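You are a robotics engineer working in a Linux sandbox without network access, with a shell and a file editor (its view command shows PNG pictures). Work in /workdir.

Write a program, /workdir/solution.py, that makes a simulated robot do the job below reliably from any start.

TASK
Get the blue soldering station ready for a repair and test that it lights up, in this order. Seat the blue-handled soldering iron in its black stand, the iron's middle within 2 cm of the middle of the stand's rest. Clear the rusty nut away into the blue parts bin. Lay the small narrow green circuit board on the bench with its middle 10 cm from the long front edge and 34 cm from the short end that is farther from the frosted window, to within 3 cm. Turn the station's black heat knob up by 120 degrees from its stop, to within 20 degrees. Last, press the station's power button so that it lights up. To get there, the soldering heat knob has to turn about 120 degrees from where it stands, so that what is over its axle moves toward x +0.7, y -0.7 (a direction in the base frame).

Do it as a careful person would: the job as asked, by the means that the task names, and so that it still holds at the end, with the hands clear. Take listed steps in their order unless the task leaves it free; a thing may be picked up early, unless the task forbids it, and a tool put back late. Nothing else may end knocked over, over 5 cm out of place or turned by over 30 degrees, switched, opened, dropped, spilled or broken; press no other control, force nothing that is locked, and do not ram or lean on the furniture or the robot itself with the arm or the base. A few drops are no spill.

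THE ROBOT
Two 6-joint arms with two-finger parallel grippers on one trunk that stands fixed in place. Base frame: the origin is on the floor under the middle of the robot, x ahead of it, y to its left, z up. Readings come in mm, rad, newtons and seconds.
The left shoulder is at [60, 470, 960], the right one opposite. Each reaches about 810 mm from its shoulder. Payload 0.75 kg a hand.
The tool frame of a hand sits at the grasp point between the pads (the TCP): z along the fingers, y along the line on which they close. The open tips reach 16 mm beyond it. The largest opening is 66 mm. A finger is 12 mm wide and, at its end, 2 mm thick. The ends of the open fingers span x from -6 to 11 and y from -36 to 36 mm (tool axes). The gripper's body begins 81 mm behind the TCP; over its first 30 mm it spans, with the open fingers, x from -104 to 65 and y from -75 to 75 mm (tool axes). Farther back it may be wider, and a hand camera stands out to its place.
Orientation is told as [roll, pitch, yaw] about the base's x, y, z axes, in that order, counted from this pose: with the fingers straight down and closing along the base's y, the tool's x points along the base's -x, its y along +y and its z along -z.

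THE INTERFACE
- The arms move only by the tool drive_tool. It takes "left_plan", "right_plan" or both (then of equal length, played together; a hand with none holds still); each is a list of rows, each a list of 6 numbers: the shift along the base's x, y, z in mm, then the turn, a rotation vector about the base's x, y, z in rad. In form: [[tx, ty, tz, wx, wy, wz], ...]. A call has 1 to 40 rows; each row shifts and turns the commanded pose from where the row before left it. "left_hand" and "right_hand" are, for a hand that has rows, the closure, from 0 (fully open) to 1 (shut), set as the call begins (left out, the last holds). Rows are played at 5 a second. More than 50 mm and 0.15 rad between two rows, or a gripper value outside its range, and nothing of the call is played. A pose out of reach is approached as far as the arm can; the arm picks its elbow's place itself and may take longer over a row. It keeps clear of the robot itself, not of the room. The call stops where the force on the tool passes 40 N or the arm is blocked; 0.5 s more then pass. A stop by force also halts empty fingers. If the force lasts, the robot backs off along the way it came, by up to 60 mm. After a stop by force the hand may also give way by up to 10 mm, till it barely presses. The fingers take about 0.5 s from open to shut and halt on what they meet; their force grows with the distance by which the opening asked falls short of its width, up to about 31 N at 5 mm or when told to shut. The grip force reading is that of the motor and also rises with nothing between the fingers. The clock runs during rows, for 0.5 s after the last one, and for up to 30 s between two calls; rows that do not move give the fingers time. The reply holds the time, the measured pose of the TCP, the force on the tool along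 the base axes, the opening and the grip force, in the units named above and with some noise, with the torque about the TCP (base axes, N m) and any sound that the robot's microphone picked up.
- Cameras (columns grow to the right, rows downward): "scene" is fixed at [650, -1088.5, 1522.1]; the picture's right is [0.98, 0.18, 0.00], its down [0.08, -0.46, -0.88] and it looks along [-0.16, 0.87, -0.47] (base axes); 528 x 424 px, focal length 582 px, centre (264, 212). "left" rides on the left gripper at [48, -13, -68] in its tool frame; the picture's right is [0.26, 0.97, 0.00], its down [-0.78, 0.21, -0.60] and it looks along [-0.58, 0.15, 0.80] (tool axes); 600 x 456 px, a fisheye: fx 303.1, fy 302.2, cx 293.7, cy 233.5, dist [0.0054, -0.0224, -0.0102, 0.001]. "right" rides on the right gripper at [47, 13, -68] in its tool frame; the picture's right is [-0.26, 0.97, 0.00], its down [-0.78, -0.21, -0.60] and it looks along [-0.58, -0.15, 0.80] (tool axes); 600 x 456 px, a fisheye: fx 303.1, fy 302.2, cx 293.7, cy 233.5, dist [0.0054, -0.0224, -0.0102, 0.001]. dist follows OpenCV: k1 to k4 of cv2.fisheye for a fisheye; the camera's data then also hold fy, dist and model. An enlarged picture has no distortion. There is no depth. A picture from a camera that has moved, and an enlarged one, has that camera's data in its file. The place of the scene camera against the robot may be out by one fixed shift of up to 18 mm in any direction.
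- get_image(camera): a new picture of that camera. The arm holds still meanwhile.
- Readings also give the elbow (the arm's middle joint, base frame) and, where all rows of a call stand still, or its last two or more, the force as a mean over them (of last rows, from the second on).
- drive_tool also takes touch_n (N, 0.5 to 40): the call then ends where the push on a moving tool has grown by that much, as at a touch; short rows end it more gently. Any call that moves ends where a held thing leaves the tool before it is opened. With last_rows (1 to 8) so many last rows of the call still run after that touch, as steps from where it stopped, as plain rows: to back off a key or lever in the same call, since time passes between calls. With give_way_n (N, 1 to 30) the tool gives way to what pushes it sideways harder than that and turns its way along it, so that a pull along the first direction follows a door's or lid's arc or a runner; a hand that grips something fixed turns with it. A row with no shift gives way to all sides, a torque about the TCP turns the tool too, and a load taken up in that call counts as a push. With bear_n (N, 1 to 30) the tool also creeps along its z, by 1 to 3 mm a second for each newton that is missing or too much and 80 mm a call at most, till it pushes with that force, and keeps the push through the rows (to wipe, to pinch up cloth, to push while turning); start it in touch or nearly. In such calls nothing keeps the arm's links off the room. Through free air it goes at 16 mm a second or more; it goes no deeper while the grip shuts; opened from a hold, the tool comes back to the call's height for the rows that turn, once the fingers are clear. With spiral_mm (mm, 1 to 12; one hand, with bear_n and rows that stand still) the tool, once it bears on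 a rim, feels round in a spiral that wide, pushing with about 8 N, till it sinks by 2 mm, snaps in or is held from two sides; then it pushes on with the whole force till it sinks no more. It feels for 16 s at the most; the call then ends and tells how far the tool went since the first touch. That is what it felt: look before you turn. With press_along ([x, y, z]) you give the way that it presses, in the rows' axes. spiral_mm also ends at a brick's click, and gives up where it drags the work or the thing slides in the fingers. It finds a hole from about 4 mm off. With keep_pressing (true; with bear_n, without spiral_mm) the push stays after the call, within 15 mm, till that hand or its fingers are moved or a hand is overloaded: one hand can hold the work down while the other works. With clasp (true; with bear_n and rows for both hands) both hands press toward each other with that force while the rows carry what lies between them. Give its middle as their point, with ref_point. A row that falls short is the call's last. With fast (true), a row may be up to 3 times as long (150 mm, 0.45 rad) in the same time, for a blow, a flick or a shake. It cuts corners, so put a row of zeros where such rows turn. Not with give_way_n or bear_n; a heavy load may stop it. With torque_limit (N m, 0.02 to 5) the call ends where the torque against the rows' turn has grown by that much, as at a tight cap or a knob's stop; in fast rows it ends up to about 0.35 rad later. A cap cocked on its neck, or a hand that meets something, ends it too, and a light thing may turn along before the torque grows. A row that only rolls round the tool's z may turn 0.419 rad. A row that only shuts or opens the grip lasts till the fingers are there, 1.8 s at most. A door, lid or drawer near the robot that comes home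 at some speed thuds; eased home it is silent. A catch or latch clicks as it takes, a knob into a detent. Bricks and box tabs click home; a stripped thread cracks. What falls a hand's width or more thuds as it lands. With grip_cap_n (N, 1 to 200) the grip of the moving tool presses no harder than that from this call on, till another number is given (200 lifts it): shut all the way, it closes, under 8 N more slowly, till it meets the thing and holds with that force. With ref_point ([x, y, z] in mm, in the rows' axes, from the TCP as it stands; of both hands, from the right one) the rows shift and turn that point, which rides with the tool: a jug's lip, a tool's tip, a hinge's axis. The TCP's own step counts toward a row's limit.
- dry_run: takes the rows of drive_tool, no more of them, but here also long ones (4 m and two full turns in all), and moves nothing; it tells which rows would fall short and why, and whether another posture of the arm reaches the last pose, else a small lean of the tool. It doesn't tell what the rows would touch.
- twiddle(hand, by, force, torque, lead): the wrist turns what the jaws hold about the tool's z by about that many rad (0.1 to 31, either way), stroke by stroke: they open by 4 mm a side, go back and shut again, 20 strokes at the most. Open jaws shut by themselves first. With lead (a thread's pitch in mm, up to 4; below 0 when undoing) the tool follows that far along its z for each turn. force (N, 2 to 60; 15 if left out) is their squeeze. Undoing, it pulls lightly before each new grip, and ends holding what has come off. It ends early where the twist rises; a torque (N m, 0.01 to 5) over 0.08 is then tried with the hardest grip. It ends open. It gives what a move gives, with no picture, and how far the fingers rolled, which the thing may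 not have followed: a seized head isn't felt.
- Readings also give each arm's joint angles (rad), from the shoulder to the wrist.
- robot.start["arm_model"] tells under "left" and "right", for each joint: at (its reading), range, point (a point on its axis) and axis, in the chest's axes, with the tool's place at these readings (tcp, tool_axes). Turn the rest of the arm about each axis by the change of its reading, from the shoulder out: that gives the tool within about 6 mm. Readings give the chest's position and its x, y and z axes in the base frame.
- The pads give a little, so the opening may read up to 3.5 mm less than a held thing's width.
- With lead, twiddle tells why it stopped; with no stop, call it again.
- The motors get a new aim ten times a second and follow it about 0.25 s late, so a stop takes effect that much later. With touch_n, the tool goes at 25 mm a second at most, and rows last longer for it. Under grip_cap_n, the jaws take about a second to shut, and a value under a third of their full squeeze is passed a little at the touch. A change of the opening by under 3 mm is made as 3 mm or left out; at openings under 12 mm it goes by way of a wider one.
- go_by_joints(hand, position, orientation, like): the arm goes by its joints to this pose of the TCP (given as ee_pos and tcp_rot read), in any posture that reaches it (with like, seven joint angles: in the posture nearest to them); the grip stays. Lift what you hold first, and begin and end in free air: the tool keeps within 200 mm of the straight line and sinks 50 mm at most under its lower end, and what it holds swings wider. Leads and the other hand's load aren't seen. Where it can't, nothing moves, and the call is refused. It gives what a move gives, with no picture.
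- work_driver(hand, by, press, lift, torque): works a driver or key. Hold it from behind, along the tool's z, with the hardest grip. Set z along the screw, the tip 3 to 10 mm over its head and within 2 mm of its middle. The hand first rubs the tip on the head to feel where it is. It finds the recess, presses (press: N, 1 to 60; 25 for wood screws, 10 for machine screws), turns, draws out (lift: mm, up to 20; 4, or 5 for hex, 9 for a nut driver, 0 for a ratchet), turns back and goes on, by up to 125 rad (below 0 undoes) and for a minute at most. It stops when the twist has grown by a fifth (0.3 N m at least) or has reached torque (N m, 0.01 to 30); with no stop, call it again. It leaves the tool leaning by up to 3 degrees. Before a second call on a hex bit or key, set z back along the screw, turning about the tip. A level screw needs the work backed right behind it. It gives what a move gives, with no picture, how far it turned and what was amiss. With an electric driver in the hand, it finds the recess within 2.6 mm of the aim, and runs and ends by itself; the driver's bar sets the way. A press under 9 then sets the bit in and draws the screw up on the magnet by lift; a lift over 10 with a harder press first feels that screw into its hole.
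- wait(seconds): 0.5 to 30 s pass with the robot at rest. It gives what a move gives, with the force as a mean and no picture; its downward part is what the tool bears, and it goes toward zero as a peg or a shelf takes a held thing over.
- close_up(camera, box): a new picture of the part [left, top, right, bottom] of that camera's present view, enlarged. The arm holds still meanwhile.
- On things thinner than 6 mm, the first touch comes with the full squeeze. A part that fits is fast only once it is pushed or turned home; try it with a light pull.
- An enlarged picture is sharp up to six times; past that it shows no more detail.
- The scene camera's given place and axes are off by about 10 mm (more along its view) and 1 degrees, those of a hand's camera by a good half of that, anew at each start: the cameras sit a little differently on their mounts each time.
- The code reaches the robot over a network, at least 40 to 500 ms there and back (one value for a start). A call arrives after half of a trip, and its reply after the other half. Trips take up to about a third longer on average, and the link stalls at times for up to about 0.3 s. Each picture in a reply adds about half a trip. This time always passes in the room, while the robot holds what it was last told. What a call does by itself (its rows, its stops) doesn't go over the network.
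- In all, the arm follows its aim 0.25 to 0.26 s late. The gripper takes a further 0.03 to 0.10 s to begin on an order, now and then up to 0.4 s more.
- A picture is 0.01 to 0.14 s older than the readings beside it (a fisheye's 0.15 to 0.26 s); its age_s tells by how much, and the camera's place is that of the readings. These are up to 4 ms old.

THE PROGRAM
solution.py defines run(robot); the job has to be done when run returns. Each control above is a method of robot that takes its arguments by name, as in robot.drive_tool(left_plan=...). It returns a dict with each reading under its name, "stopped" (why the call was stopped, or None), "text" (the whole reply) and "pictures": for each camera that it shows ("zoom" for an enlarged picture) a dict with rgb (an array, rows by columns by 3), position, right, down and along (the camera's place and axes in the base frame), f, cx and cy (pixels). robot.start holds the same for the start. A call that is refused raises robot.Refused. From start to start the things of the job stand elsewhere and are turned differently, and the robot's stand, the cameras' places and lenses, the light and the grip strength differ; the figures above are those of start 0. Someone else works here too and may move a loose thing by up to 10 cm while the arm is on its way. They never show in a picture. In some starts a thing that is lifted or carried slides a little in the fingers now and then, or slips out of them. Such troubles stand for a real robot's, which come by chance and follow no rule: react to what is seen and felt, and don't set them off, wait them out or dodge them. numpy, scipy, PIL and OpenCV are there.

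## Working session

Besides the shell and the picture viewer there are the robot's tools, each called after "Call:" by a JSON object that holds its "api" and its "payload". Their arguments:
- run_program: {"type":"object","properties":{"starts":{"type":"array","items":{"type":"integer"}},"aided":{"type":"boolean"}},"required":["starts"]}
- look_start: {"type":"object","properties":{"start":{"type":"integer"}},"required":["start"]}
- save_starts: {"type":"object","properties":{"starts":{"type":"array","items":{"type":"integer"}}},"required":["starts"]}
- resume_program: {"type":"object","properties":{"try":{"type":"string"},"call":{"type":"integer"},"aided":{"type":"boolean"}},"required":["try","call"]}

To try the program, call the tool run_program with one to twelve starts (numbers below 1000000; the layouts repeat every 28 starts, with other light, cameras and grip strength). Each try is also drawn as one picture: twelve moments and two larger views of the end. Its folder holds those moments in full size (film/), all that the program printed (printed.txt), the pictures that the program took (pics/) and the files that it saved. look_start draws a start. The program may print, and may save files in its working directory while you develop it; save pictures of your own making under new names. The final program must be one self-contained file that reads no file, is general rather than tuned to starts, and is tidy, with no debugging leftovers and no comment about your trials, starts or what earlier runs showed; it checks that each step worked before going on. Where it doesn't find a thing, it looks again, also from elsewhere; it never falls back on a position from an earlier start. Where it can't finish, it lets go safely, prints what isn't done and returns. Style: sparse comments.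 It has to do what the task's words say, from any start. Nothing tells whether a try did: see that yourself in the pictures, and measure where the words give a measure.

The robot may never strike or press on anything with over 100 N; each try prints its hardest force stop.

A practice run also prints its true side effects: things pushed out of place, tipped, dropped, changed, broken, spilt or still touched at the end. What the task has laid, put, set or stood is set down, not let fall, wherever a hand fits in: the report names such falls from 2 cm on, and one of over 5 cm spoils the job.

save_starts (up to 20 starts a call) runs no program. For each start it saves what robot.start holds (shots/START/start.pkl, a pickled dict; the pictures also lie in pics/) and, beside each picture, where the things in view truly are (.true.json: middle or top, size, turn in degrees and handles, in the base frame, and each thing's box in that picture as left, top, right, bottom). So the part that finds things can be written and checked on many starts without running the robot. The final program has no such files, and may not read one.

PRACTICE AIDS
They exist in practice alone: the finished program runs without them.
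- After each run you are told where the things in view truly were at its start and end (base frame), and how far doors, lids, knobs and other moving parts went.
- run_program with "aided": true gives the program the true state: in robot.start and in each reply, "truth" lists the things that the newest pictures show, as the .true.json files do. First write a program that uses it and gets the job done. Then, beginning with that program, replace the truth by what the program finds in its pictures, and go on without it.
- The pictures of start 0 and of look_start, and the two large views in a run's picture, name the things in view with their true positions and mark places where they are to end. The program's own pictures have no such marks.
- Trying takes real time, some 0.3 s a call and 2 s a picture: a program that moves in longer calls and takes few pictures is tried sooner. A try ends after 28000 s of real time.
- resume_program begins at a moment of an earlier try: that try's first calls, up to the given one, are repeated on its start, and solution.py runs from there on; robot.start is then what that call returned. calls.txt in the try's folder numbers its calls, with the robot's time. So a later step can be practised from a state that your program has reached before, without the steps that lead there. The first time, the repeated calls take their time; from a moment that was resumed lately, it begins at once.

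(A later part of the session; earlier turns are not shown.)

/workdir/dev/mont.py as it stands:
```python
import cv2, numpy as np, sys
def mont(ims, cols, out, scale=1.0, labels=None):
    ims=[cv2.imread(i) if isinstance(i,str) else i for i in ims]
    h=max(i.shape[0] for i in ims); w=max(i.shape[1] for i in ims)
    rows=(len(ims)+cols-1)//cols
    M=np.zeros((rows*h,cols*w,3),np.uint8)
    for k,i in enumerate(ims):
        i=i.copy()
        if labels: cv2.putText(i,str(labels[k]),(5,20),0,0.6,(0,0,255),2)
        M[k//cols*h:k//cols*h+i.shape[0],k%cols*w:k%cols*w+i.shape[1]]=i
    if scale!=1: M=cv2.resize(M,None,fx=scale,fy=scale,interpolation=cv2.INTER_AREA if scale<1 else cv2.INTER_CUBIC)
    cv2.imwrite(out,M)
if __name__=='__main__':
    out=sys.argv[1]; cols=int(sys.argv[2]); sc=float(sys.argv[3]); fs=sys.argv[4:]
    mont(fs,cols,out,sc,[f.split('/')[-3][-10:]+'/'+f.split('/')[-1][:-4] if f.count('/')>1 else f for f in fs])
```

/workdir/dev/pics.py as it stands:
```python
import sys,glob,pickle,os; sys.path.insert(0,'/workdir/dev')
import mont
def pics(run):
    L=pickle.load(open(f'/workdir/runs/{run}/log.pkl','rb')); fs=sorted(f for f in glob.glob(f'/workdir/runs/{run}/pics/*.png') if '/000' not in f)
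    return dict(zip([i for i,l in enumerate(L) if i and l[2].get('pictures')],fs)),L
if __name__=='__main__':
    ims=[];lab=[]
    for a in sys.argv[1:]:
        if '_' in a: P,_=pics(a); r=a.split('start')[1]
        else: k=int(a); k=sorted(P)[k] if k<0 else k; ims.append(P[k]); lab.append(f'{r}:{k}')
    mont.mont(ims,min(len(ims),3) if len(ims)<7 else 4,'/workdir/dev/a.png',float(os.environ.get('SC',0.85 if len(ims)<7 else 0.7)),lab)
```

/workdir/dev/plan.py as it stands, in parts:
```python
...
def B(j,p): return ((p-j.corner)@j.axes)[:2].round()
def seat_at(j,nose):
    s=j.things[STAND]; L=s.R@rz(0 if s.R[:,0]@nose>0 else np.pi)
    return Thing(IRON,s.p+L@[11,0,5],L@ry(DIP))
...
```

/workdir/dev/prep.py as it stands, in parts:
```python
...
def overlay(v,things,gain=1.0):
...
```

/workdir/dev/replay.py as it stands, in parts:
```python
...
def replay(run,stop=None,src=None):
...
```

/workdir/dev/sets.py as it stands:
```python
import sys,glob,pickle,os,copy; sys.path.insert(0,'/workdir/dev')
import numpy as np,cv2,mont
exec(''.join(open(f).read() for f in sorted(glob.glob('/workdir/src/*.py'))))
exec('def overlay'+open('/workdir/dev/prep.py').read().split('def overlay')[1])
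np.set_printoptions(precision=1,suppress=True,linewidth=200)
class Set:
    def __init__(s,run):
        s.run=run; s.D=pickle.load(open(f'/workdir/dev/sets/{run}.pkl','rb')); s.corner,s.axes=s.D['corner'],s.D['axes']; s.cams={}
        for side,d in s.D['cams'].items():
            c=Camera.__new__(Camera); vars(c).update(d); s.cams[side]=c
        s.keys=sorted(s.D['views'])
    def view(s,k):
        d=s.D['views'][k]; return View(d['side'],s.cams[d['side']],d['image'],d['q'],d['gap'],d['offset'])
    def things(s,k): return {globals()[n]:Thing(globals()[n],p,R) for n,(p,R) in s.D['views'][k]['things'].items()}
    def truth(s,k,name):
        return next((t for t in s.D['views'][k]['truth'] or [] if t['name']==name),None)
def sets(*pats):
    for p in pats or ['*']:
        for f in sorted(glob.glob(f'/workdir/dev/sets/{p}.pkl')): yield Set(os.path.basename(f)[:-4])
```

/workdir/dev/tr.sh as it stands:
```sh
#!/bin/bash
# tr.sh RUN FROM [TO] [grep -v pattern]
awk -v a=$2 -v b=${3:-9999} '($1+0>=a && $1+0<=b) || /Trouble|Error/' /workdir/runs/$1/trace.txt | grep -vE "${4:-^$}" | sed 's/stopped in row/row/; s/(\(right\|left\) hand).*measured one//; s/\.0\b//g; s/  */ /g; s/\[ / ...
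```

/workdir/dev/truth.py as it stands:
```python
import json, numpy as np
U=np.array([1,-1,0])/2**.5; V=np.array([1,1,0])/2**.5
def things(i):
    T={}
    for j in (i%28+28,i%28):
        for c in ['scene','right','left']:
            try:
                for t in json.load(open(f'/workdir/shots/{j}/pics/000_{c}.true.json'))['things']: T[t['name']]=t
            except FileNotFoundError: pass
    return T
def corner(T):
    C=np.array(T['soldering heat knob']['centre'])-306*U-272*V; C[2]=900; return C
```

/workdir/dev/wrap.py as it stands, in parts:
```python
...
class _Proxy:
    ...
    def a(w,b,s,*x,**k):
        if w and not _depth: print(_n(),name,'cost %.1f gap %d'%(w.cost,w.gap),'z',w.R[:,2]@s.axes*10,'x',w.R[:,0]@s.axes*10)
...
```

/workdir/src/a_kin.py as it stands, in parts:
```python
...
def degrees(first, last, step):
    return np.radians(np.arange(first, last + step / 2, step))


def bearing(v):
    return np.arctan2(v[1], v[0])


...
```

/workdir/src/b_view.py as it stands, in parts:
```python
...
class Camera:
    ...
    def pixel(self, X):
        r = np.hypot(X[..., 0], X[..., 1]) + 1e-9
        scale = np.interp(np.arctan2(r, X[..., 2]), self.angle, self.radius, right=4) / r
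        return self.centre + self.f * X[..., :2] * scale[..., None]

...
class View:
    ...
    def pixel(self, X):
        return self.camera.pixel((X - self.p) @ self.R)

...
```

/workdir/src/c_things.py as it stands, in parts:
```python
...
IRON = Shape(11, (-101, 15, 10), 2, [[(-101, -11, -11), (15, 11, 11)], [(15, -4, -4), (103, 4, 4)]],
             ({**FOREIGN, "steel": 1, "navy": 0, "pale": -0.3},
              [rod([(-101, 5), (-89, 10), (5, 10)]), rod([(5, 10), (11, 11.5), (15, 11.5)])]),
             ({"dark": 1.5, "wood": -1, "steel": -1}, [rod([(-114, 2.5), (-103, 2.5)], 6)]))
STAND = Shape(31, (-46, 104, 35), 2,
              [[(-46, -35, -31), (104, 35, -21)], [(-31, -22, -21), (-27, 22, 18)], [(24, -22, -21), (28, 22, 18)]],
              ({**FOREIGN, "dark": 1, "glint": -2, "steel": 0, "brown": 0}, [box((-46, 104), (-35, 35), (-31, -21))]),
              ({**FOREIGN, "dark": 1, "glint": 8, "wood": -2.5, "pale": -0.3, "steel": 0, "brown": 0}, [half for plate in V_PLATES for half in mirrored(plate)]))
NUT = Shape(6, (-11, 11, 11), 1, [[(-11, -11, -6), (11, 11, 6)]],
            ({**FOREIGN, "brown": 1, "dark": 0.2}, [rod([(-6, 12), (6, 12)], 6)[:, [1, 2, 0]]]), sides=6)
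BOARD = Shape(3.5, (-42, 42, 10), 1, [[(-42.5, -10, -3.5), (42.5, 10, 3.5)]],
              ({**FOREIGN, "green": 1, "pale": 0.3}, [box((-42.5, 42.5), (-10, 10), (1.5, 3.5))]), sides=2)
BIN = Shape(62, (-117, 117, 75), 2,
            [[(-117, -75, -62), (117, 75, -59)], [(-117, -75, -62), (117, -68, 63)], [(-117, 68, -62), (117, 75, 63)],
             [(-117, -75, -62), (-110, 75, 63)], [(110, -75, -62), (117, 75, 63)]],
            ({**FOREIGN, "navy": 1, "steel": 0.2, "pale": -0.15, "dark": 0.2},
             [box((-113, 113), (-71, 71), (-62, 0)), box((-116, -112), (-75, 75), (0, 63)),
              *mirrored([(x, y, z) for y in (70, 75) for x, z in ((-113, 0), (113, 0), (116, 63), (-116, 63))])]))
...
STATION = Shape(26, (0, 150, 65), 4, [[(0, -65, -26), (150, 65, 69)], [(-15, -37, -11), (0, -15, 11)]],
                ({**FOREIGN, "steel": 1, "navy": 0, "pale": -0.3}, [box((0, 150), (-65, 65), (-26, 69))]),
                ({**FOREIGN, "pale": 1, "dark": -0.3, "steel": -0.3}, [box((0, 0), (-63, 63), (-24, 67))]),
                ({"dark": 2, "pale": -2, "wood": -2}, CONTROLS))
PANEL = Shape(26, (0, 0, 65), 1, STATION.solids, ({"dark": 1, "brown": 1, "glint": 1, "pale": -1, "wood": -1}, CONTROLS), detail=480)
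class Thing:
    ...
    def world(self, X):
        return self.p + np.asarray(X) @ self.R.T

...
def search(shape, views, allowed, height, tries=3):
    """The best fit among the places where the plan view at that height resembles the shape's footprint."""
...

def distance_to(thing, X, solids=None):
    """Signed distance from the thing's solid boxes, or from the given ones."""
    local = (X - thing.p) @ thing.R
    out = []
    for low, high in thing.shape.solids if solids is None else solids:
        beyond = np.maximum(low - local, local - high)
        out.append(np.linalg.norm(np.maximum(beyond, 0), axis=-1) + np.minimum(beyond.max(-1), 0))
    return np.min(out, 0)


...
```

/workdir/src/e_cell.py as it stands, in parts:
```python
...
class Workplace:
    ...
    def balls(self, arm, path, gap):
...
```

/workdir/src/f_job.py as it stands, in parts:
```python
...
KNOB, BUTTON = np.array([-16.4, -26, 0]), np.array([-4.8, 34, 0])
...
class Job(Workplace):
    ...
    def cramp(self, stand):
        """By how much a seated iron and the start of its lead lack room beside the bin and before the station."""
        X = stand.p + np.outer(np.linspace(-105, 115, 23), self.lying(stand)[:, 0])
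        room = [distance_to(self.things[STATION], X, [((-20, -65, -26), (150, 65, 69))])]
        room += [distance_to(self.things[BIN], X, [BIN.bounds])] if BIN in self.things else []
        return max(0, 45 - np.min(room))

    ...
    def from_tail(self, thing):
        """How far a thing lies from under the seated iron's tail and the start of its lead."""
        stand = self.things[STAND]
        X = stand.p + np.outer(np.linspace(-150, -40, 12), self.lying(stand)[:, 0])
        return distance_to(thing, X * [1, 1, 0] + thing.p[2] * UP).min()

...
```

View /workdir/dev/a.png

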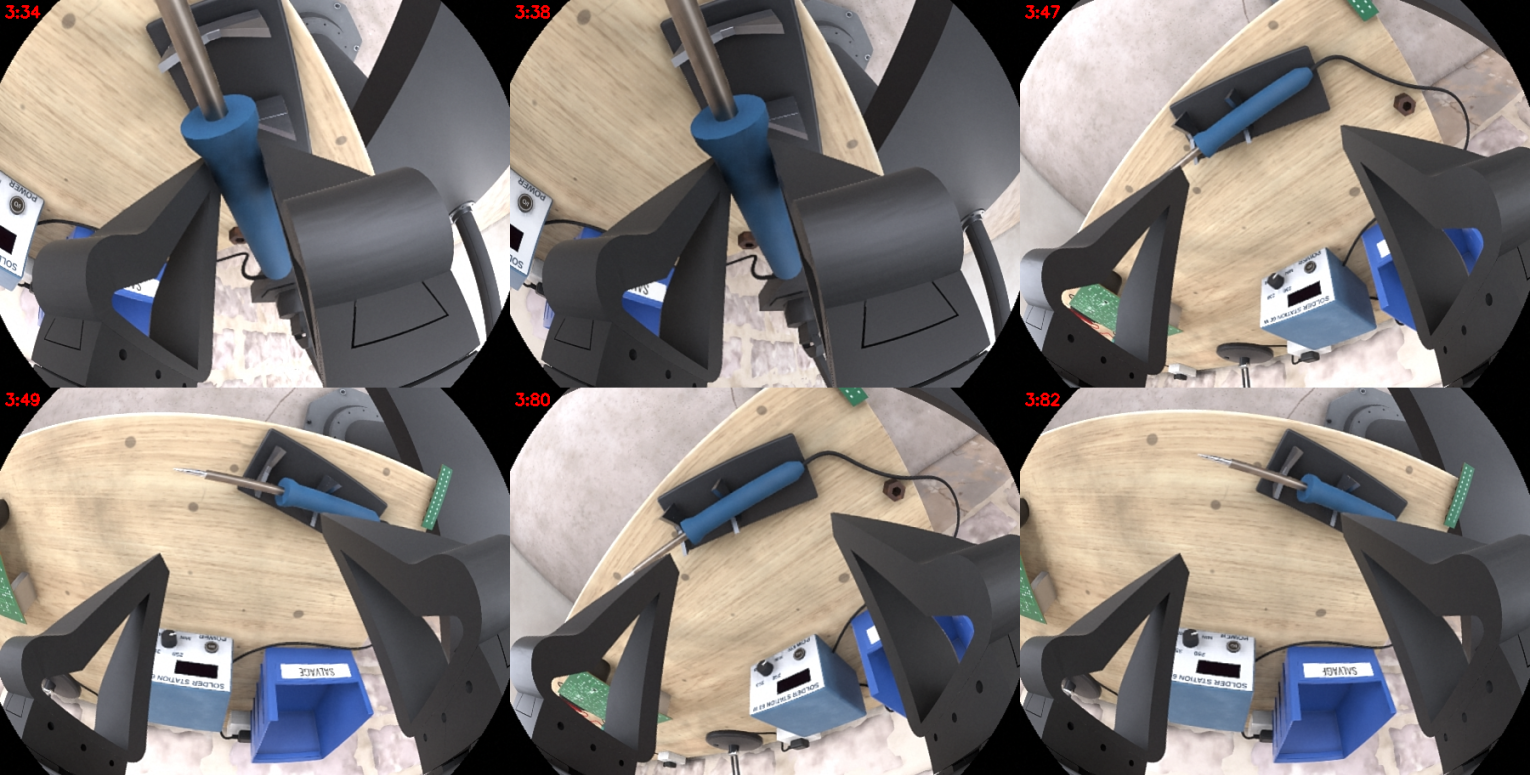

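```bash
cd /workdir; f(){ dev/tr.sh $1 $2 $3 'move|locate|gap ' | awk '{ if ($2=="TRUTH") {s=$0; sub(/^[0-9]+ /,"",s); if (s==last) next; last=s}; print }'; }; f 017_start10 11 62; echo; f 017_start11 11 60 | grep -v "^[0-9]* load" | tail -12; grep -E "load|seat_way" runs/017_start11/trace.txt | cut -c1-150; python3 dev/pics.py 017_start10 7 14 22 31 34 59
```

```text
11 TRUTH iron [622,-118,912] -45 [897,927] stand [449,-104,931] 122 nut [377,-2,906] 33 [900,912] board [335,7,903] 45 [900,907]
11 find iron False
11 ##### make_room
11 ##### seat_iron
11 ##### hunt iron
13 find iron False
15 find iron False
17 find iron False
19 ##### slide iron
29 ##### hunt iron
31 TRUTH iron [577,-156,911] -46 [893,929] stand [413,-132,931] 113 nut [377,-2,906] 33 [900,912] board [335,7,903] 45 [900,907]
39 TRUTH iron [449,-101,981] -148 [956,1006] stand [413,-132,931] 113 nut [377,-2,906] 33 [900,912] board [335,7,903] 45 [900,907]
39 load iron was [6.6 -0 9 ] now [9 -0 8.7] turn [0 2.3 -0 ] q 0.78 
39 ##### hunt stand
41 TRUTH iron [473,-214,1067] -138 [1032,1103] stand [413,-132,931] 113 nut [377,-2,906] 33 [900,912] board [335,7,903] 45 [900,907]
41 load iron was [9 -0 8.7] now [8.5 -0 9.3] turn [0 -3.4 -0 ] q 0.82 
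43 TRUTH iron [413,-135,981] -159 [959,1003] stand [413,-132,931] 113 nut [377,-2,906] 33 [900,912] board [335,7,903] 45 [900,907]
43 load iron was [8.5 -0 9.3] now [8.5 -0 9.3] turn [0 0 0] q 0.82 KEPT
43 ##### hunt stand
45 TRUTH iron [425,-245,1070] -149 [1029,1110] stand [413,-132,931] 113 nut [377,-2,906] 33 [900,912] board [335,7,903] 45 [900,907]
45 load iron was [8.5 -0 9.3] now [8 -0 7.9] turn [-0 9.2 -0 ] q 0.83 
47 TRUTH iron [410,-133,980] -160 [942,1017] stand [413,-132,931] 113 nut [377,-2,906] 33 [900,912] board [335,7,903] 45 [900,907]
47 load iron was [8 -0 7.9] now [8.7 -0 10.2] turn [0 -16 0] q 0.78 
49 TRUTH iron [410,-133,981] -159 [957,1004] stand [413,-132,931] 113 nut [377,-2,906] 33 [900,912] board [335,7,903] 45 [900,907]
49 load iron was [8.7 -0 10.2] now [10 -0 8.2] turn [-0 12.6 -0 ] q 0.78 
51 TRUTH iron [412,-131,979] -160 [948,1010] stand [413,-132,931] 113 nut [377,-2,906] 33 [900,912] board [335,7,903] 45 [900,907]
51 load iron was [10 -0 8.2] now [10 -0 8.2] turn [0 0 0] q 0.78 KEPT
59 TRUTH iron [404,-138,936] -156 [912,961] stand [410,-134,931] 112 nut [377,-2,906] 33 [900,912] board [335,7,903] 45 [900,907]
61 iron_offset [7.7 2.4 4.6] ('q 0.79','dir',array([9.9,0.6,-1.2]))
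61 ##### bin_nut

11 TRUTH iron [589,-178,911] -45 [893,929] stand [507,-32,931] 132 nut [392,37,906] -133 [900,912] board [346,-73,903] 45 [900,907]
11 ##### make_room
11 ##### slide stand
21 ##### hunt stand
23 TRUTH iron [589,-178,911] -45 [893,929] stand [481,-54,931] 122 nut [392,37,906] -133 [900,912] board [346,-73,903] 45 [900,907]
23 ##### seat_iron
33 TRUTH iron [475,-58,979] -148 [954,1004] stand [481,-54,931] 122 nut [392,37,906] -133 [900,912] board [346,-73,903] 46 [900,907]
33 ##### hunt stand
35 TRUTH iron [476,-188,1060] -138 [1040,1080] stand [481,-54,931] 122 nut [392,37,906] -133 [900,912] board [346,-73,903] 46 [900,907]
31 seat_way cost 1.5 gap 36 z [-0.1  3.2 -9.5] x [-2.3 -9.2 -3.1]
33 load iron was [13.9  0.1 10.6] now [19.7  0.1 13.4] turn [  0.  -11.5   0. ] q 0.83 
35 load iron was [19.7  0.1 13.4] now [19.7  0.1 13.4] turn [0. 0. 0.] q 0.83 KEPTTraceback (most recent call last):
  File "/workdir/dev/pics.py", line 10, in <module>
    else: k=int(a); k=sorted(P)[k] if k<0 else k; ims.append(P[k]); lab.append(f'{r}:{k}')
                                                             ~^^^
KeyError: 14
```

```bash
cd /workdir; dev/tr.sh 017_start10 9 33 'locate' ; python3 dev/pics.py 017_start10 7 13 19 22 31 34; cat runs/017_start10/printed.txt | tail -20 | cut -c1-600
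```

```text
9 TRUTH iron [622,-118,912] -45 [897,927] stand [449,-104,931] 122 nut [377,-2,906] 33 [900,912] board [335,7,903] 45 [900,907]
10 move R 6 at [310 -78 1081] err [-0.5 0.5 1.3] F [-10 -17 -10] gap 66.1 
11 TRUTH iron [622,-118,912] -45 [897,927] stand [449,-104,931] 122 nut [377,-2,906] 33 [900,912] board [335,7,903] 45 [900,907]
11 find bin True [64 394.8 62 ] yaw -97 q 0.83 seen 1.00 moved None
11 find stand True [166.5 149.3 31 ] yaw -103 q 0.97 seen 1.00 moved None
11 find iron False
11 find nut True [44.6 167.9 6 ] yaw -27 q 0.55 seen 1.00 moved None
11 find cboard True [8.4 144.1 3.5] yaw 89 q 0.84 seen 1.00 moved None
11 ##### make_room
11 ##### seat_iron
11 ##### hunt iron
12 move R 7 at [332 -135 1080] err [-0.8 1.4 0.3] F [12 17 9] gap 66.1 
13 TRUTH iron [622,-118,912] -45 [897,927] stand [449,-104,931] 122 nut [377,-2,906] 33 [900,912] board [335,7,903] 45 [900,907]
13 find iron False
14 move R 9 at [394 -69 1077] err [-1.4 -0.6 0.6] F [-13 -16 -8] gap 66.1 
15 TRUTH iron [622,-118,912] -45 [897,927] stand [449,-104,931] 122 nut [377,-2,906] 33 [900,912] board [335,7,903] 45 [900,907]
15 find iron False
16 move R 15 at [465 -286 1080] err [-0.9 -0.1 0.2] F [19 10 7] gap 66.1 
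17 TRUTH iron [622,-118,912] -45 [897,927] stand [449,-104,931] 122 nut [377,-2,906] 33 [900,912] board [335,7,903] 45 [900,907]
17 find iron False
18 move R 10 at [506 -192 1076] err [-0.1 1 1.2] F [-8 -7 -2] gap 66.1 
19 TRUTH iron [622,-118,912] -45 [897,927] stand [449,-104,931] 122 nut [377,-2,906] 33 [900,912] board [335,7,903] 45 [900,907]
19 find iron True [299.9 263 11 ] yaw 3 q 0.81 seen 0.57 moved None
19 iron_way cost 95.4 gap 35 z [-0.2 4.2 -9.1] x [10 0.5 -0 ]
19 ##### slide iron
19 drag_way cost 24.6 gap 30 z [-0.3 4.7 -8.8] x [10 0.5 -0 ]
20 gap 30 -> 30.1 0
21 move R 27 at [550 -81 954] err [-0.5 -0.7 -2.5] F [-5 -4 3] gap 30.1 
22 TRUTH iron [622,-118,912] -45 [897,927] stand [449,-104,931] 122 nut [377,-2,906] 33 [900,912] board [335,7,903] 45 [900,907]
22 find iron True [298.7 265.4 11 ] yaw 5 q 0.81 seen 0.70 moved [-1.1 2.4 0 ]
23 move R 4 at [558 -70 934] err [0.7 1.2 1.7] F [-14 -9 1] gap 30.1 
25 move R 4 calls 2 at [565 -65 922] err [1.9 0.3 5.2] F [6 3 14] gap 30.2 
26 gap 0 -> 17.3 32.8
27 move R 12 at [512 -109 921] err [0.8 1 1.5] F [18 15 -2] gap 16.7 
28 gap 34.7 -> 34.7 0.1
29 move R 6 at [498 -125 962] err [-0.7 -0.2 0.3] F [11 9 -4] gap 34.7 
29 ##### hunt iron
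30 move R 22 at [576 -274 1073] err [0.8 0.8 -0.6] F [-20 -7 -10] gap 34.7 
31 TRUTH iron [577,-156,911] -46 [893,929] stand [413,-132,931] 113 nut [377,-2,906] 33 [900,912] board [335,7,903] 45 [900,907]
31 find iron True [293.1 202.4 11 ] yaw 2 q 0.67 seen 1.00 moved [0.2 3.5 -2.8]
31 iron_way cost 7.5 gap 50 z [-2.2 2.4 -9.4] x [9.8 0.9 -2 ]
32 gap 50 -> 49.9 0.1
33 move R 22 at [575 -170 966] err [0.9 0.6 0.9] F [-26 -12 -7] gap 49.9 
```

View /workdir/dev/a.png

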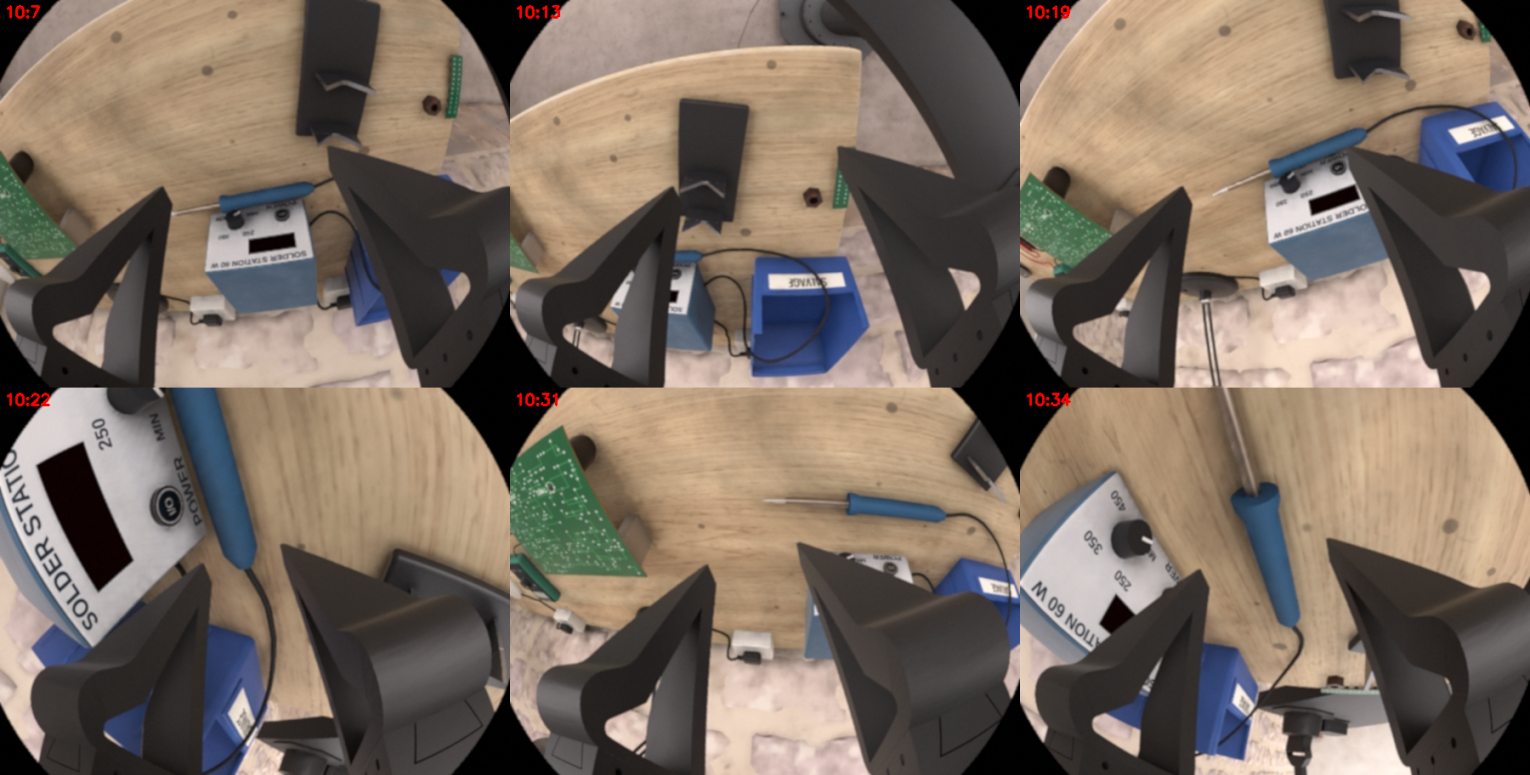

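```bash
cd /workdir; cat > /tmp/t.py <<'E'
import sys; sys.path.insert(0,'/workdir/dev')
from replay import *
np.set_printoptions(precision=1,suppress=True,linewidth=200)
N,job,views,snaps,L=replay('017_start10',32)
th,_,arms=snaps[27]; st=snaps[22][0][N['STAND']]
for k in (22,26,27,28,29):
    q,gap=snaps[k][2]['right']; job.right.load=None
    X,r,own=job.balls(job.right,[q],gap); d=N['distance_to'](st,X)[0]-r; i=d.argmin()
    iron=snaps[k][0][N['IRON']]; P=iron.world(np.c_[np.linspace(-101,103,50),np.zeros((50,2))])
    print(k,'hand',d.min(),(X[0,i]-job.corner)@job.axes,'iron',N['distance_to'](st,P).min(),'tail',(iron.world([-101,0,0])-job.corner)@job.axes)
print((st.world(N['STAND'].solids.reshape(-1,3))-job.corner)@job.axes)
E
python3 /tmp/t.py
```

```text
22 hand 19.93216938935176 [206.3 185.6  70.8] iron 64.90486559480429 tail [198.2 255.9  11. ]
26 hand 12.552974764849843 [211.7 160.4  60. ] iron 66.97316699018556 tail [198.  258.1  12.2]
27 hand -1.797157529937016 [209.7 181.1   8.3] iron 3.6562437178122273 tail [192.4 189.6  13.7]
28 hand 0.03312470632698883 [210.2 170.4   9.3] iron 3.6562437178122273 tail [192.4 189.6  13.7]
29 hand 22.166220951508638 [210.4 189.2  58. ] iron 3.6562437178122273 tail [192.4 189.6  13.7]
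[[142.1 201.7   0. ]
 [178.7  40.3  10. ]
 [151.6 184.3  10. ]
 [193.8 171.   49. ]
 [140.  130.5  10. ]
 [182.1 117.3  49. ]]
```

```bash
cd /workdir; dev/tr.sh 017_start21 112 122 'TRUTH'; cat > /tmp/t.py <<'E'
exec(open('/workdir/dev/sets.py').read())
ims=[]
for run,ks in (('017_start21',(116,118)),('017_start8',None),('017_start0',None)):
    S=Set(run)
    if ks is None: ks=[k for k in S.keys if 30<S.D['views'][k]['gap']<36 and k>100][:2]
    for k in ks:
        v=S.view(k); st=S.things(k)[STATION]; im=overlay(v,[Thing(PANEL,st.p,st.R)])
        c=v.pixel(st.world(KNOB)).astype(int); d=(v.p-st.world(KNOB))@st.R; print(run,k,c,d)
        pad=cv2.copyMakeBorder(v.image,80,80,80,80,0)[c[1]:c[1]+160,c[0]:c[0]+160]
        im[:240,:240]=cv2.resize(pad,(240,240))[...,::-1]; ims.append(im)
mont.mont(ims,3,'/workdir/dev/a.png',0.85)
E
python3 /tmp/t.py
```

```text
112 move R 15 at [475 -182 1077] err [0.7 -1.6 -0.4] F [21 15 10] gap 65.9 
113 locate R True [-0.6 1 0.5] [0.5 -0.3 -0.2]
113 find stand True [190.4 132.9 31 ] yaw -131 q 0.72 seen 0.83 moved [0 0 0]
113 find iron True [184 125.5 36.2] yaw -131 q 0.79 seen 1.00 moved [-1.2 -1.5 -0.6]
113 iron_offset [9.8 0 5.2] ('q 0.79','dir',array([10.,-0.,-1]))
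113 ##### turn_knob
114 gap 34 -> 33.9 0.2
114 stroke_way cost 22.7 gap 34 z [1.5 5.9 -7.9] x [1.6 -8 -5.7]
115 move R 13 at [606 -127 971] err [-0.8 -2.5 -4.1] F [-9 -4 1] gap 33.9 
116 locate R True [0.1 -1.6 0.2] [0 -0.1 -0.5]
116 pointer None
116 stroke_way cost 21.6 gap 34 z [1.4 5.9 -8 ] x [1.1 -8.1 -5.8]
117 move R 4 at [607 -126 974] err [0.2 -1.5 -2.2] F [-17 -10 -3] gap 33.9 
118 locate R True [-0.1 0.1 -0.3] [-0 -0 0]
118 pointer None
118 stroke_way cost 21.9 gap 34 z [1.4 5.9 -8 ] x [1 -8.1 -5.8]
119 move R 4 at [606 -125 973] err [-0.1 0.2 -2.3] F [21 13 0] gap 33.9 
120 locate R True [-0.1 -0.2 -0.1] [-0.1 0 -0 ]
120 pointer None
120 stroke_way cost 21.9 gap 34 z [1.4 5.9 -8 ] x [1 -8.1 -5.8]
121 move R 4 at [606 -126 977] err [-0 -0.8 1.7] F [8 5 -5] gap 33.9 
122 locate R True [-0.1 0.1 0 ] [0 0 -0]
122 pointer None
122 stroke_way cost 21.9 gap 34 z [1.4 5.9 -8 ] x [1 -8.1 -5.8]
017_start21 116 [301 149] [-110.    21.9   71.4]
017_start21 118 [296 142] [-107.3   22.9   73.4]
017_start8 108 [285 137] [-111.5   28.4   18.3]
017_start8 116 [285 136] [-110.3   29.4   18.6]
017_start0 114 [287 136] [-120.4   14.7   31.9]
017_start0 122 [279 137] [-121.6   17.    33.6]
```

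View /workdir/dev/a.png

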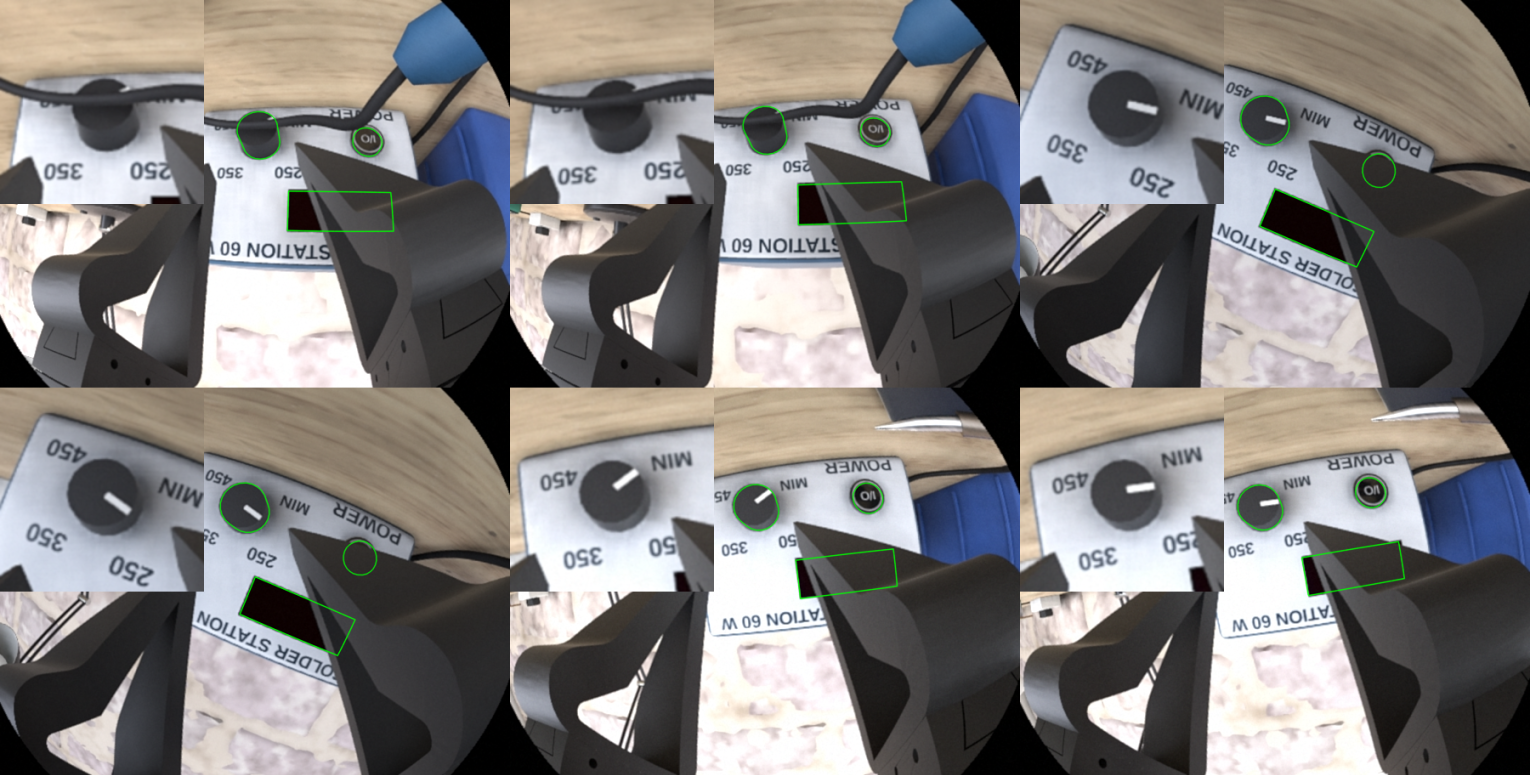

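```bash
cd /workdir; cat dev/plan.py; cat > /tmp/t.py <<'E'
exec(open('/workdir/dev/plan.py').read())
E
cat dev/p3.py | head -30
```

```text
import sys,glob,pickle,time; sys.path.insert(0,'/workdir/dev')
import truth as TR
exec(''.join(open(f).read() for f in sorted(glob.glob('/workdir/src/*.py'))))
np.set_printoptions(precision=1,suppress=True,linewidth=200)
class Rb: start=pickle.load(open('/workdir/shots/0/start.pkl','rb'))
def job(i):
    T=TR.things(i); j=Job(Rb); j.corner=TR.corner(T); j.axes=rz(-np.pi/4)
    P=lambda n:np.array(T[n].get('centre') or T[n].get('top'),float); Y=lambda n,a=0:rz(np.radians(T[n]['yaw']+a))
    j.things[IRON]=Thing(IRON,P('soldering iron'),Y('soldering iron'))
    j.things[STAND]=Thing(STAND,P('iron stand'),Y('iron stand',90))
    j.things[NUT]=Thing(NUT,P('rusty nut'),Y('rusty nut',30))
    j.things[BOARD]=Thing(BOARD,P('green circuit board'),Y('green circuit board'))
    j.things[BIN]=Thing(BIN,P('salvage bin'),Y('salvage bin',90))
    R=rz(np.pi/4); j.things[STATION]=Thing(STATION,P('soldering heat knob')-R@[-8,-26,0],R)
    for a in (j.left,j.right): a.read=ik(a.side,np.array([350,-200 if a is j.right else 200,1100.]),hand_rot(0))
    return j
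def B(j,p): return ((p-j.corner)@j.axes)[:2].round()
def seat_at(j,nose):
    s=j.things[STAND]; L=s.R@rz(0 if s.R[:,0]@nose>0 else np.pi)
    return Thing(IRON,s.p+L@[11,0,5],L@ry(DIP))
def c(w): return '  -' if w is None else '%3.0f'%w.cost
def tilt(w): return '  ' if w is None else '%2.0f'%np.degrees(np.arccos(-w.R[2,2]))
def held(t,w): return Thing(t.shape,(t.p-w.p)@w.R,w.R.T@t.R)
exec(open('/workdir/dev/plan.py').read())
for i in range(28):
    j=job(i); S=j.things[STAND]; j.nose=j.axes@[1,-.8,0]; T=seat_at(j,j.nose); out=f'{i:2d} stand {B(j,S.p)} nose {np.degrees(bearing(T.R[:,0]))+45:4.0f} {"short" if T.R[:,0]@S.R[:,0]<0 else "long "} tail {B(j,T.world([-101,0,0]))}'
    for sh in (NUT,BOARD):
        t=j.things[sh]; d=lambda a,b:distance_to(t,T.world(np.c_[np.linspace(a,b,20),np.zeros((20,2))])*[1,1,0]+[0,0,t.p[2]]).min()
        out+=f' | {NAMES[sh][-5:]} {B(j,t.p)} iron {d(-101,103):3.0f} lead {d(-180,-101):3.0f} stand {distance_to(S,t.world(t.shape.corners)).min():3.0f}'
    print(out)
```

```bash
cd /workdir; cat > dev/p4.py <<'E'
exec(open('/workdir/dev/plan.py').read())
for i in range(28):
    j=job(i); S=j.things[STAND]; j.nose=j.axes@[1,-.8,0]; T=seat_at(j,j.nose); st=j.things[STATION]
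    tail=T.world([-120,0,0]); I=j.things[IRON]
    print(f'{i:2d} stand {B(j,S.p)} nose {np.degrees(bearing(T.R[:,0]))+45:4.0f} {"short" if T.R[:,0]@S.R[:,0]<0 else "long "} root {B(j,tail)} to button {np.linalg.norm((tail-st.world(BUTTON))[:2]):3.0f} cramp {j.cramp(S):2.0f} iron {B(j,I.p)} {np.degrees(bearing(I.R[:,0]))+45:3.0f} nut {B(j,j.things[NUT].p)} board {B(j,j.things[BOARD].p)} bin {B(j,j.things[BIN].p)} from_tail {j.from_tail(j.things[NUT]):3.0f} {j.from_tail(j.things[BOARD]):3.0f}')
E
python3 dev/p4.py | sed 's/\.\( \|\]\)/\1/g'
```

```text
 0 stand [162 145] nose   28 long  root [66 94] to button 255 cramp  0 iron [333  50]   1 nut [ 54 161] board [ 17 136] bin [ 71 397] from_tail  51  18
 1 stand [169  32] nose  -53 short root [104 118] to button 212 cramp  0 iron [404  80]   0 nut [ 30 174] board [16 67] bin [ 78 384] from_tail  38  67
 2 stand [129  42] nose  -89 short root [127 151] to button 173 cramp  0 iron [326 237]   0 nut [ 80 194] board [65 28] bin [ 74 351] from_tail  34  54
 3 stand [188  42] nose  -18 short root [85 76] to button 256 cramp  0 iron [399  37]   0 nut [ 31 154] board [51 34] bin [ 84 402] from_tail  56   6
 4 stand [224  73] nose  -76 short root [198 178] to button 109 cramp  0 iron [432 125]   1 nut [ 88 152] board [85 74] bin [100 380] from_tail  98 114
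 5 stand [136 101] nose -100 short root [155 208] to button 113 cramp  0 iron [330 104]   0 nut [ 78 237] board [69 59] bin [101 379] from_tail  65  75
 6 stand [130  44] nose  -91 short root [132 152] to button 168 cramp  0 iron [379 239]  -1 nut [ 34 146] board [101 204] bin [100 380] from_tail  82  21
 7 stand [148  35] nose    9 short root [41 18] to button 329 cramp  0 iron [336  86]   0 nut [ 69 175] board [ 12 116] bin [100 379] from_tail 135  58
 8 stand [150  93] nose  -72 long  root [116 196] to button 152 cramp  0 iron [406  17]   0 nut [ 19 225] board [ 39 109] bin [ 71 379] from_tail  71  78
 9 stand [194  35] nose  -74 short root [164 139] to button 159 cramp  0 iron [424 198]   0 nut [102 133] board [25 95] bin [101 379] from_tail  50 124
10 stand [172 143] nose -103 long  root [196 249] to button  56 cramp 21 iron [304 256]   0 nut [ 49 165] board [ 13 141] bin [ 66 392] from_tail 121 158
11 stand [161 185] nose  -93 long  root [167 293] to button  81 cramp 31 iron [322 140]   0 nut [ 31 152] board [76 42] bin [ 75 392] from_tail 140 160
12 stand [213 114] nose  -84 short root [202 222] to button  69 cramp  2 iron [438  27]   1 nut [ 44 133] board [28 62] bin [ 64 374] from_tail 153 178
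13 stand [194 160] nose  -34 short root [104 221] to button 152 cramp  1 iron [416  41]   0 nut [10 42] board [ 56 148] bin [100 379] from_tail 186  46
14 stand [170  98] nose -105 short root [198 203] to button  87 cramp  0 iron [452  24]   0 nut [ 91 148] board [ 21 121] bin [ 72 370] from_tail  78 150
15 stand [143 104] nose    3 long  root [35 98] to button 275 cramp  0 iron [363  34]   0 nut [ 90 168] board [ 54 134] bin [101 379] from_tail  53  -4
16 stand [162  83] nose  -86 long  root [155 191] to button 124 cramp  0 iron [397  32]   0 nut [146 180] board [ 91 131] bin [100 380] from_tail  -1  55
17 stand [183 190] nose -123 long  root [242 281] to button   7 cramp 63 iron [342  20]   1 nut [ 27 228] board [63 95] bin [101 379] from_tail 163 157
18 stand [115 114] nose  -87 short root [109 222] to button 147 cramp  0 iron [396  92]   0 nut [ 13 181] board [23 49] bin [100 379] from_tail  87 101
19 stand [138 179] nose   29 long  root [ 44 127] to button 251 cramp 20 iron [400  44]   1 nut [ 23 155] board [46 49] bin [ 71 406] from_tail  20  28
20 stand [124 195] nose  -90 long  root [124 303] to button 125 cramp 76 iron [342  58]   0 nut [ 52 235] board [24 59] bin [100 380] from_tail  57 161
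21 stand [187 172] nose -113 long  root [230 271] to button  17 cramp 53 iron [435 225]   0 nut [ 51 165] board [79 62] bin [100 380] from_tail 144 154
22 stand [172 121] nose   49 short root [101  40] to button 276 cramp  0 iron [381 105]   0 nut [ 46 161] board [45 41] bin [ 72 367] from_tail 108  19
23 stand [194  70] nose   15 short root [89 42] to button 281 cramp  0 iron [391  80]   0 nut [101 157] board [136 184] bin [ 58 372] from_tail  95  82
24 stand [136  22] nose    9 long  root [29  5] to button 346 cramp  0 iron [317 152]   1 nut [101 177] board [20 63] bin [101 379] from_tail 147  15
25 stand [172  77] nose  -96 short root [183 185] to button 110 cramp  0 iron [399  25]   0 nut [ 67 208] board [  9 169] bin [ 75 402] from_tail 104 157
26 stand [165  99] nose  -90 short root [165 208] to button 106 cramp  5 iron [335 103]   2 nut [ 81 194] board [ 83 110] bin [ 83 355] from_tail  70  71
27 stand [124 104] nose  -72 long  root [ 91 207] to button 169 cramp  0 iron [409  78]   0 nut [ 95 236] board [35 83] bin [101 379] from_tail  -1  69
```

```bash
cd /workdir; cat > /tmp/t.py <<'E'
exec(open('/workdir/dev/sets.py').read())
ims=[]
for S in sets('017*','014*'):
    out=[]
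    for k in S.keys:
        t=S.truth(k,'rusty nut'); th=S.things(k)
        if not t or BIN not in th or S.D['views'][k]['side']!='left' or S.D['views'][k]['gap']<28: continue
        b=th[BIN]; inside=lambda X:distance_to(b,X,[BIN.bounds])<-3
        v=S.view(k); n=search(NUT,[v],inside,9); c=np.array(t['centre'],float)
        out.append(f"{k}:{'IN' if inside(c) else 'out'} "+('-' if n is None else f"q{n.quality:.2f}/{n.seen:.1f}/d{np.linalg.norm((n.p-c)[:2]):.0f}"))
        if inside(c) and len(ims)<12 and len([o for o in out if 'IN' in o]) in (2,4): ims.append(overlay(v,[n] if n else []))
    print(S.run,*out)
mont.mont(ims,4,'/workdir/dev/a.png',0.65)
E
python3 /tmp/t.py
```

```text
017_start0 53:out q0.00/0.0/d247 55:out q0.00/0.0/d117 58:out q0.00/0.0/d132 79:IN q0.16/1.0/d9
017_start10 67:out q0.00/0.0/d219 69:out q0.00/0.0/d116 72:out q0.00/0.0/d253 88:IN q0.06/1.0/d11
017_start11
017_start15 80:out q0.00/0.0/d173 82:out q0.00/0.0/d107 85:out q0.00/0.0/d223 106:IN q0.11/1.0/d11
017_start17 54:out q0.00/0.0/d173 56:out q0.00/0.0/d109 59:out q0.00/0.0/d80 61:out q0.00/0.0/d83 68:out q0.00/0.0/d117 72:out q0.00/0.0/d34 75:out q0.00/0.0/d60 92:out q0.00/0.0/d111 111:IN q0.10/1.0/d10 113:IN q0.16/0.7/d9
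017_start2
017_start20 53:out q0.00/0.0/d165 55:out q0.00/0.0/d58 58:out q0.00/0.0/d135 75:IN q0.14/1.0/d8
017_start21 53:out q0.00/0.0/d230 55:out q0.00/0.0/d114 58:out q0.00/0.0/d91 77:IN q0.04/1.0/d2
017_start27 50:out q0.00/0.0/d215 52:out q0.00/0.0/d101 56:out q0.00/0.0/d83 75:IN q0.46/0.7/d7 77:IN q0.00/0.0/d33 79:IN q0.00/0.0/d72 81:IN - 83:IN q0.23/1.0/d10
017_start3 88:out q0.00/0.0/d230 90:out q0.00/0.0/d197 94:out - 112:IN q0.06/1.0/d9
017_start8 40:out q0.00/0.0/d182 42:out q0.00/0.0/d100 45:out q0.00/0.0/d111 64:IN q0.00/1.0/d5
014_start0 38:out q0.00/0.0/d248 40:out q0.00/0.0/d118 43:out q0.00/0.0/d185 45:out q0.00/0.0/d186 59:IN q0.14/1.0/d8 61:IN q0.17/1.0/d7 63:IN q0.16/1.0/d8 65:IN q0.00/0.0/d85
014_start11
014_start4
```

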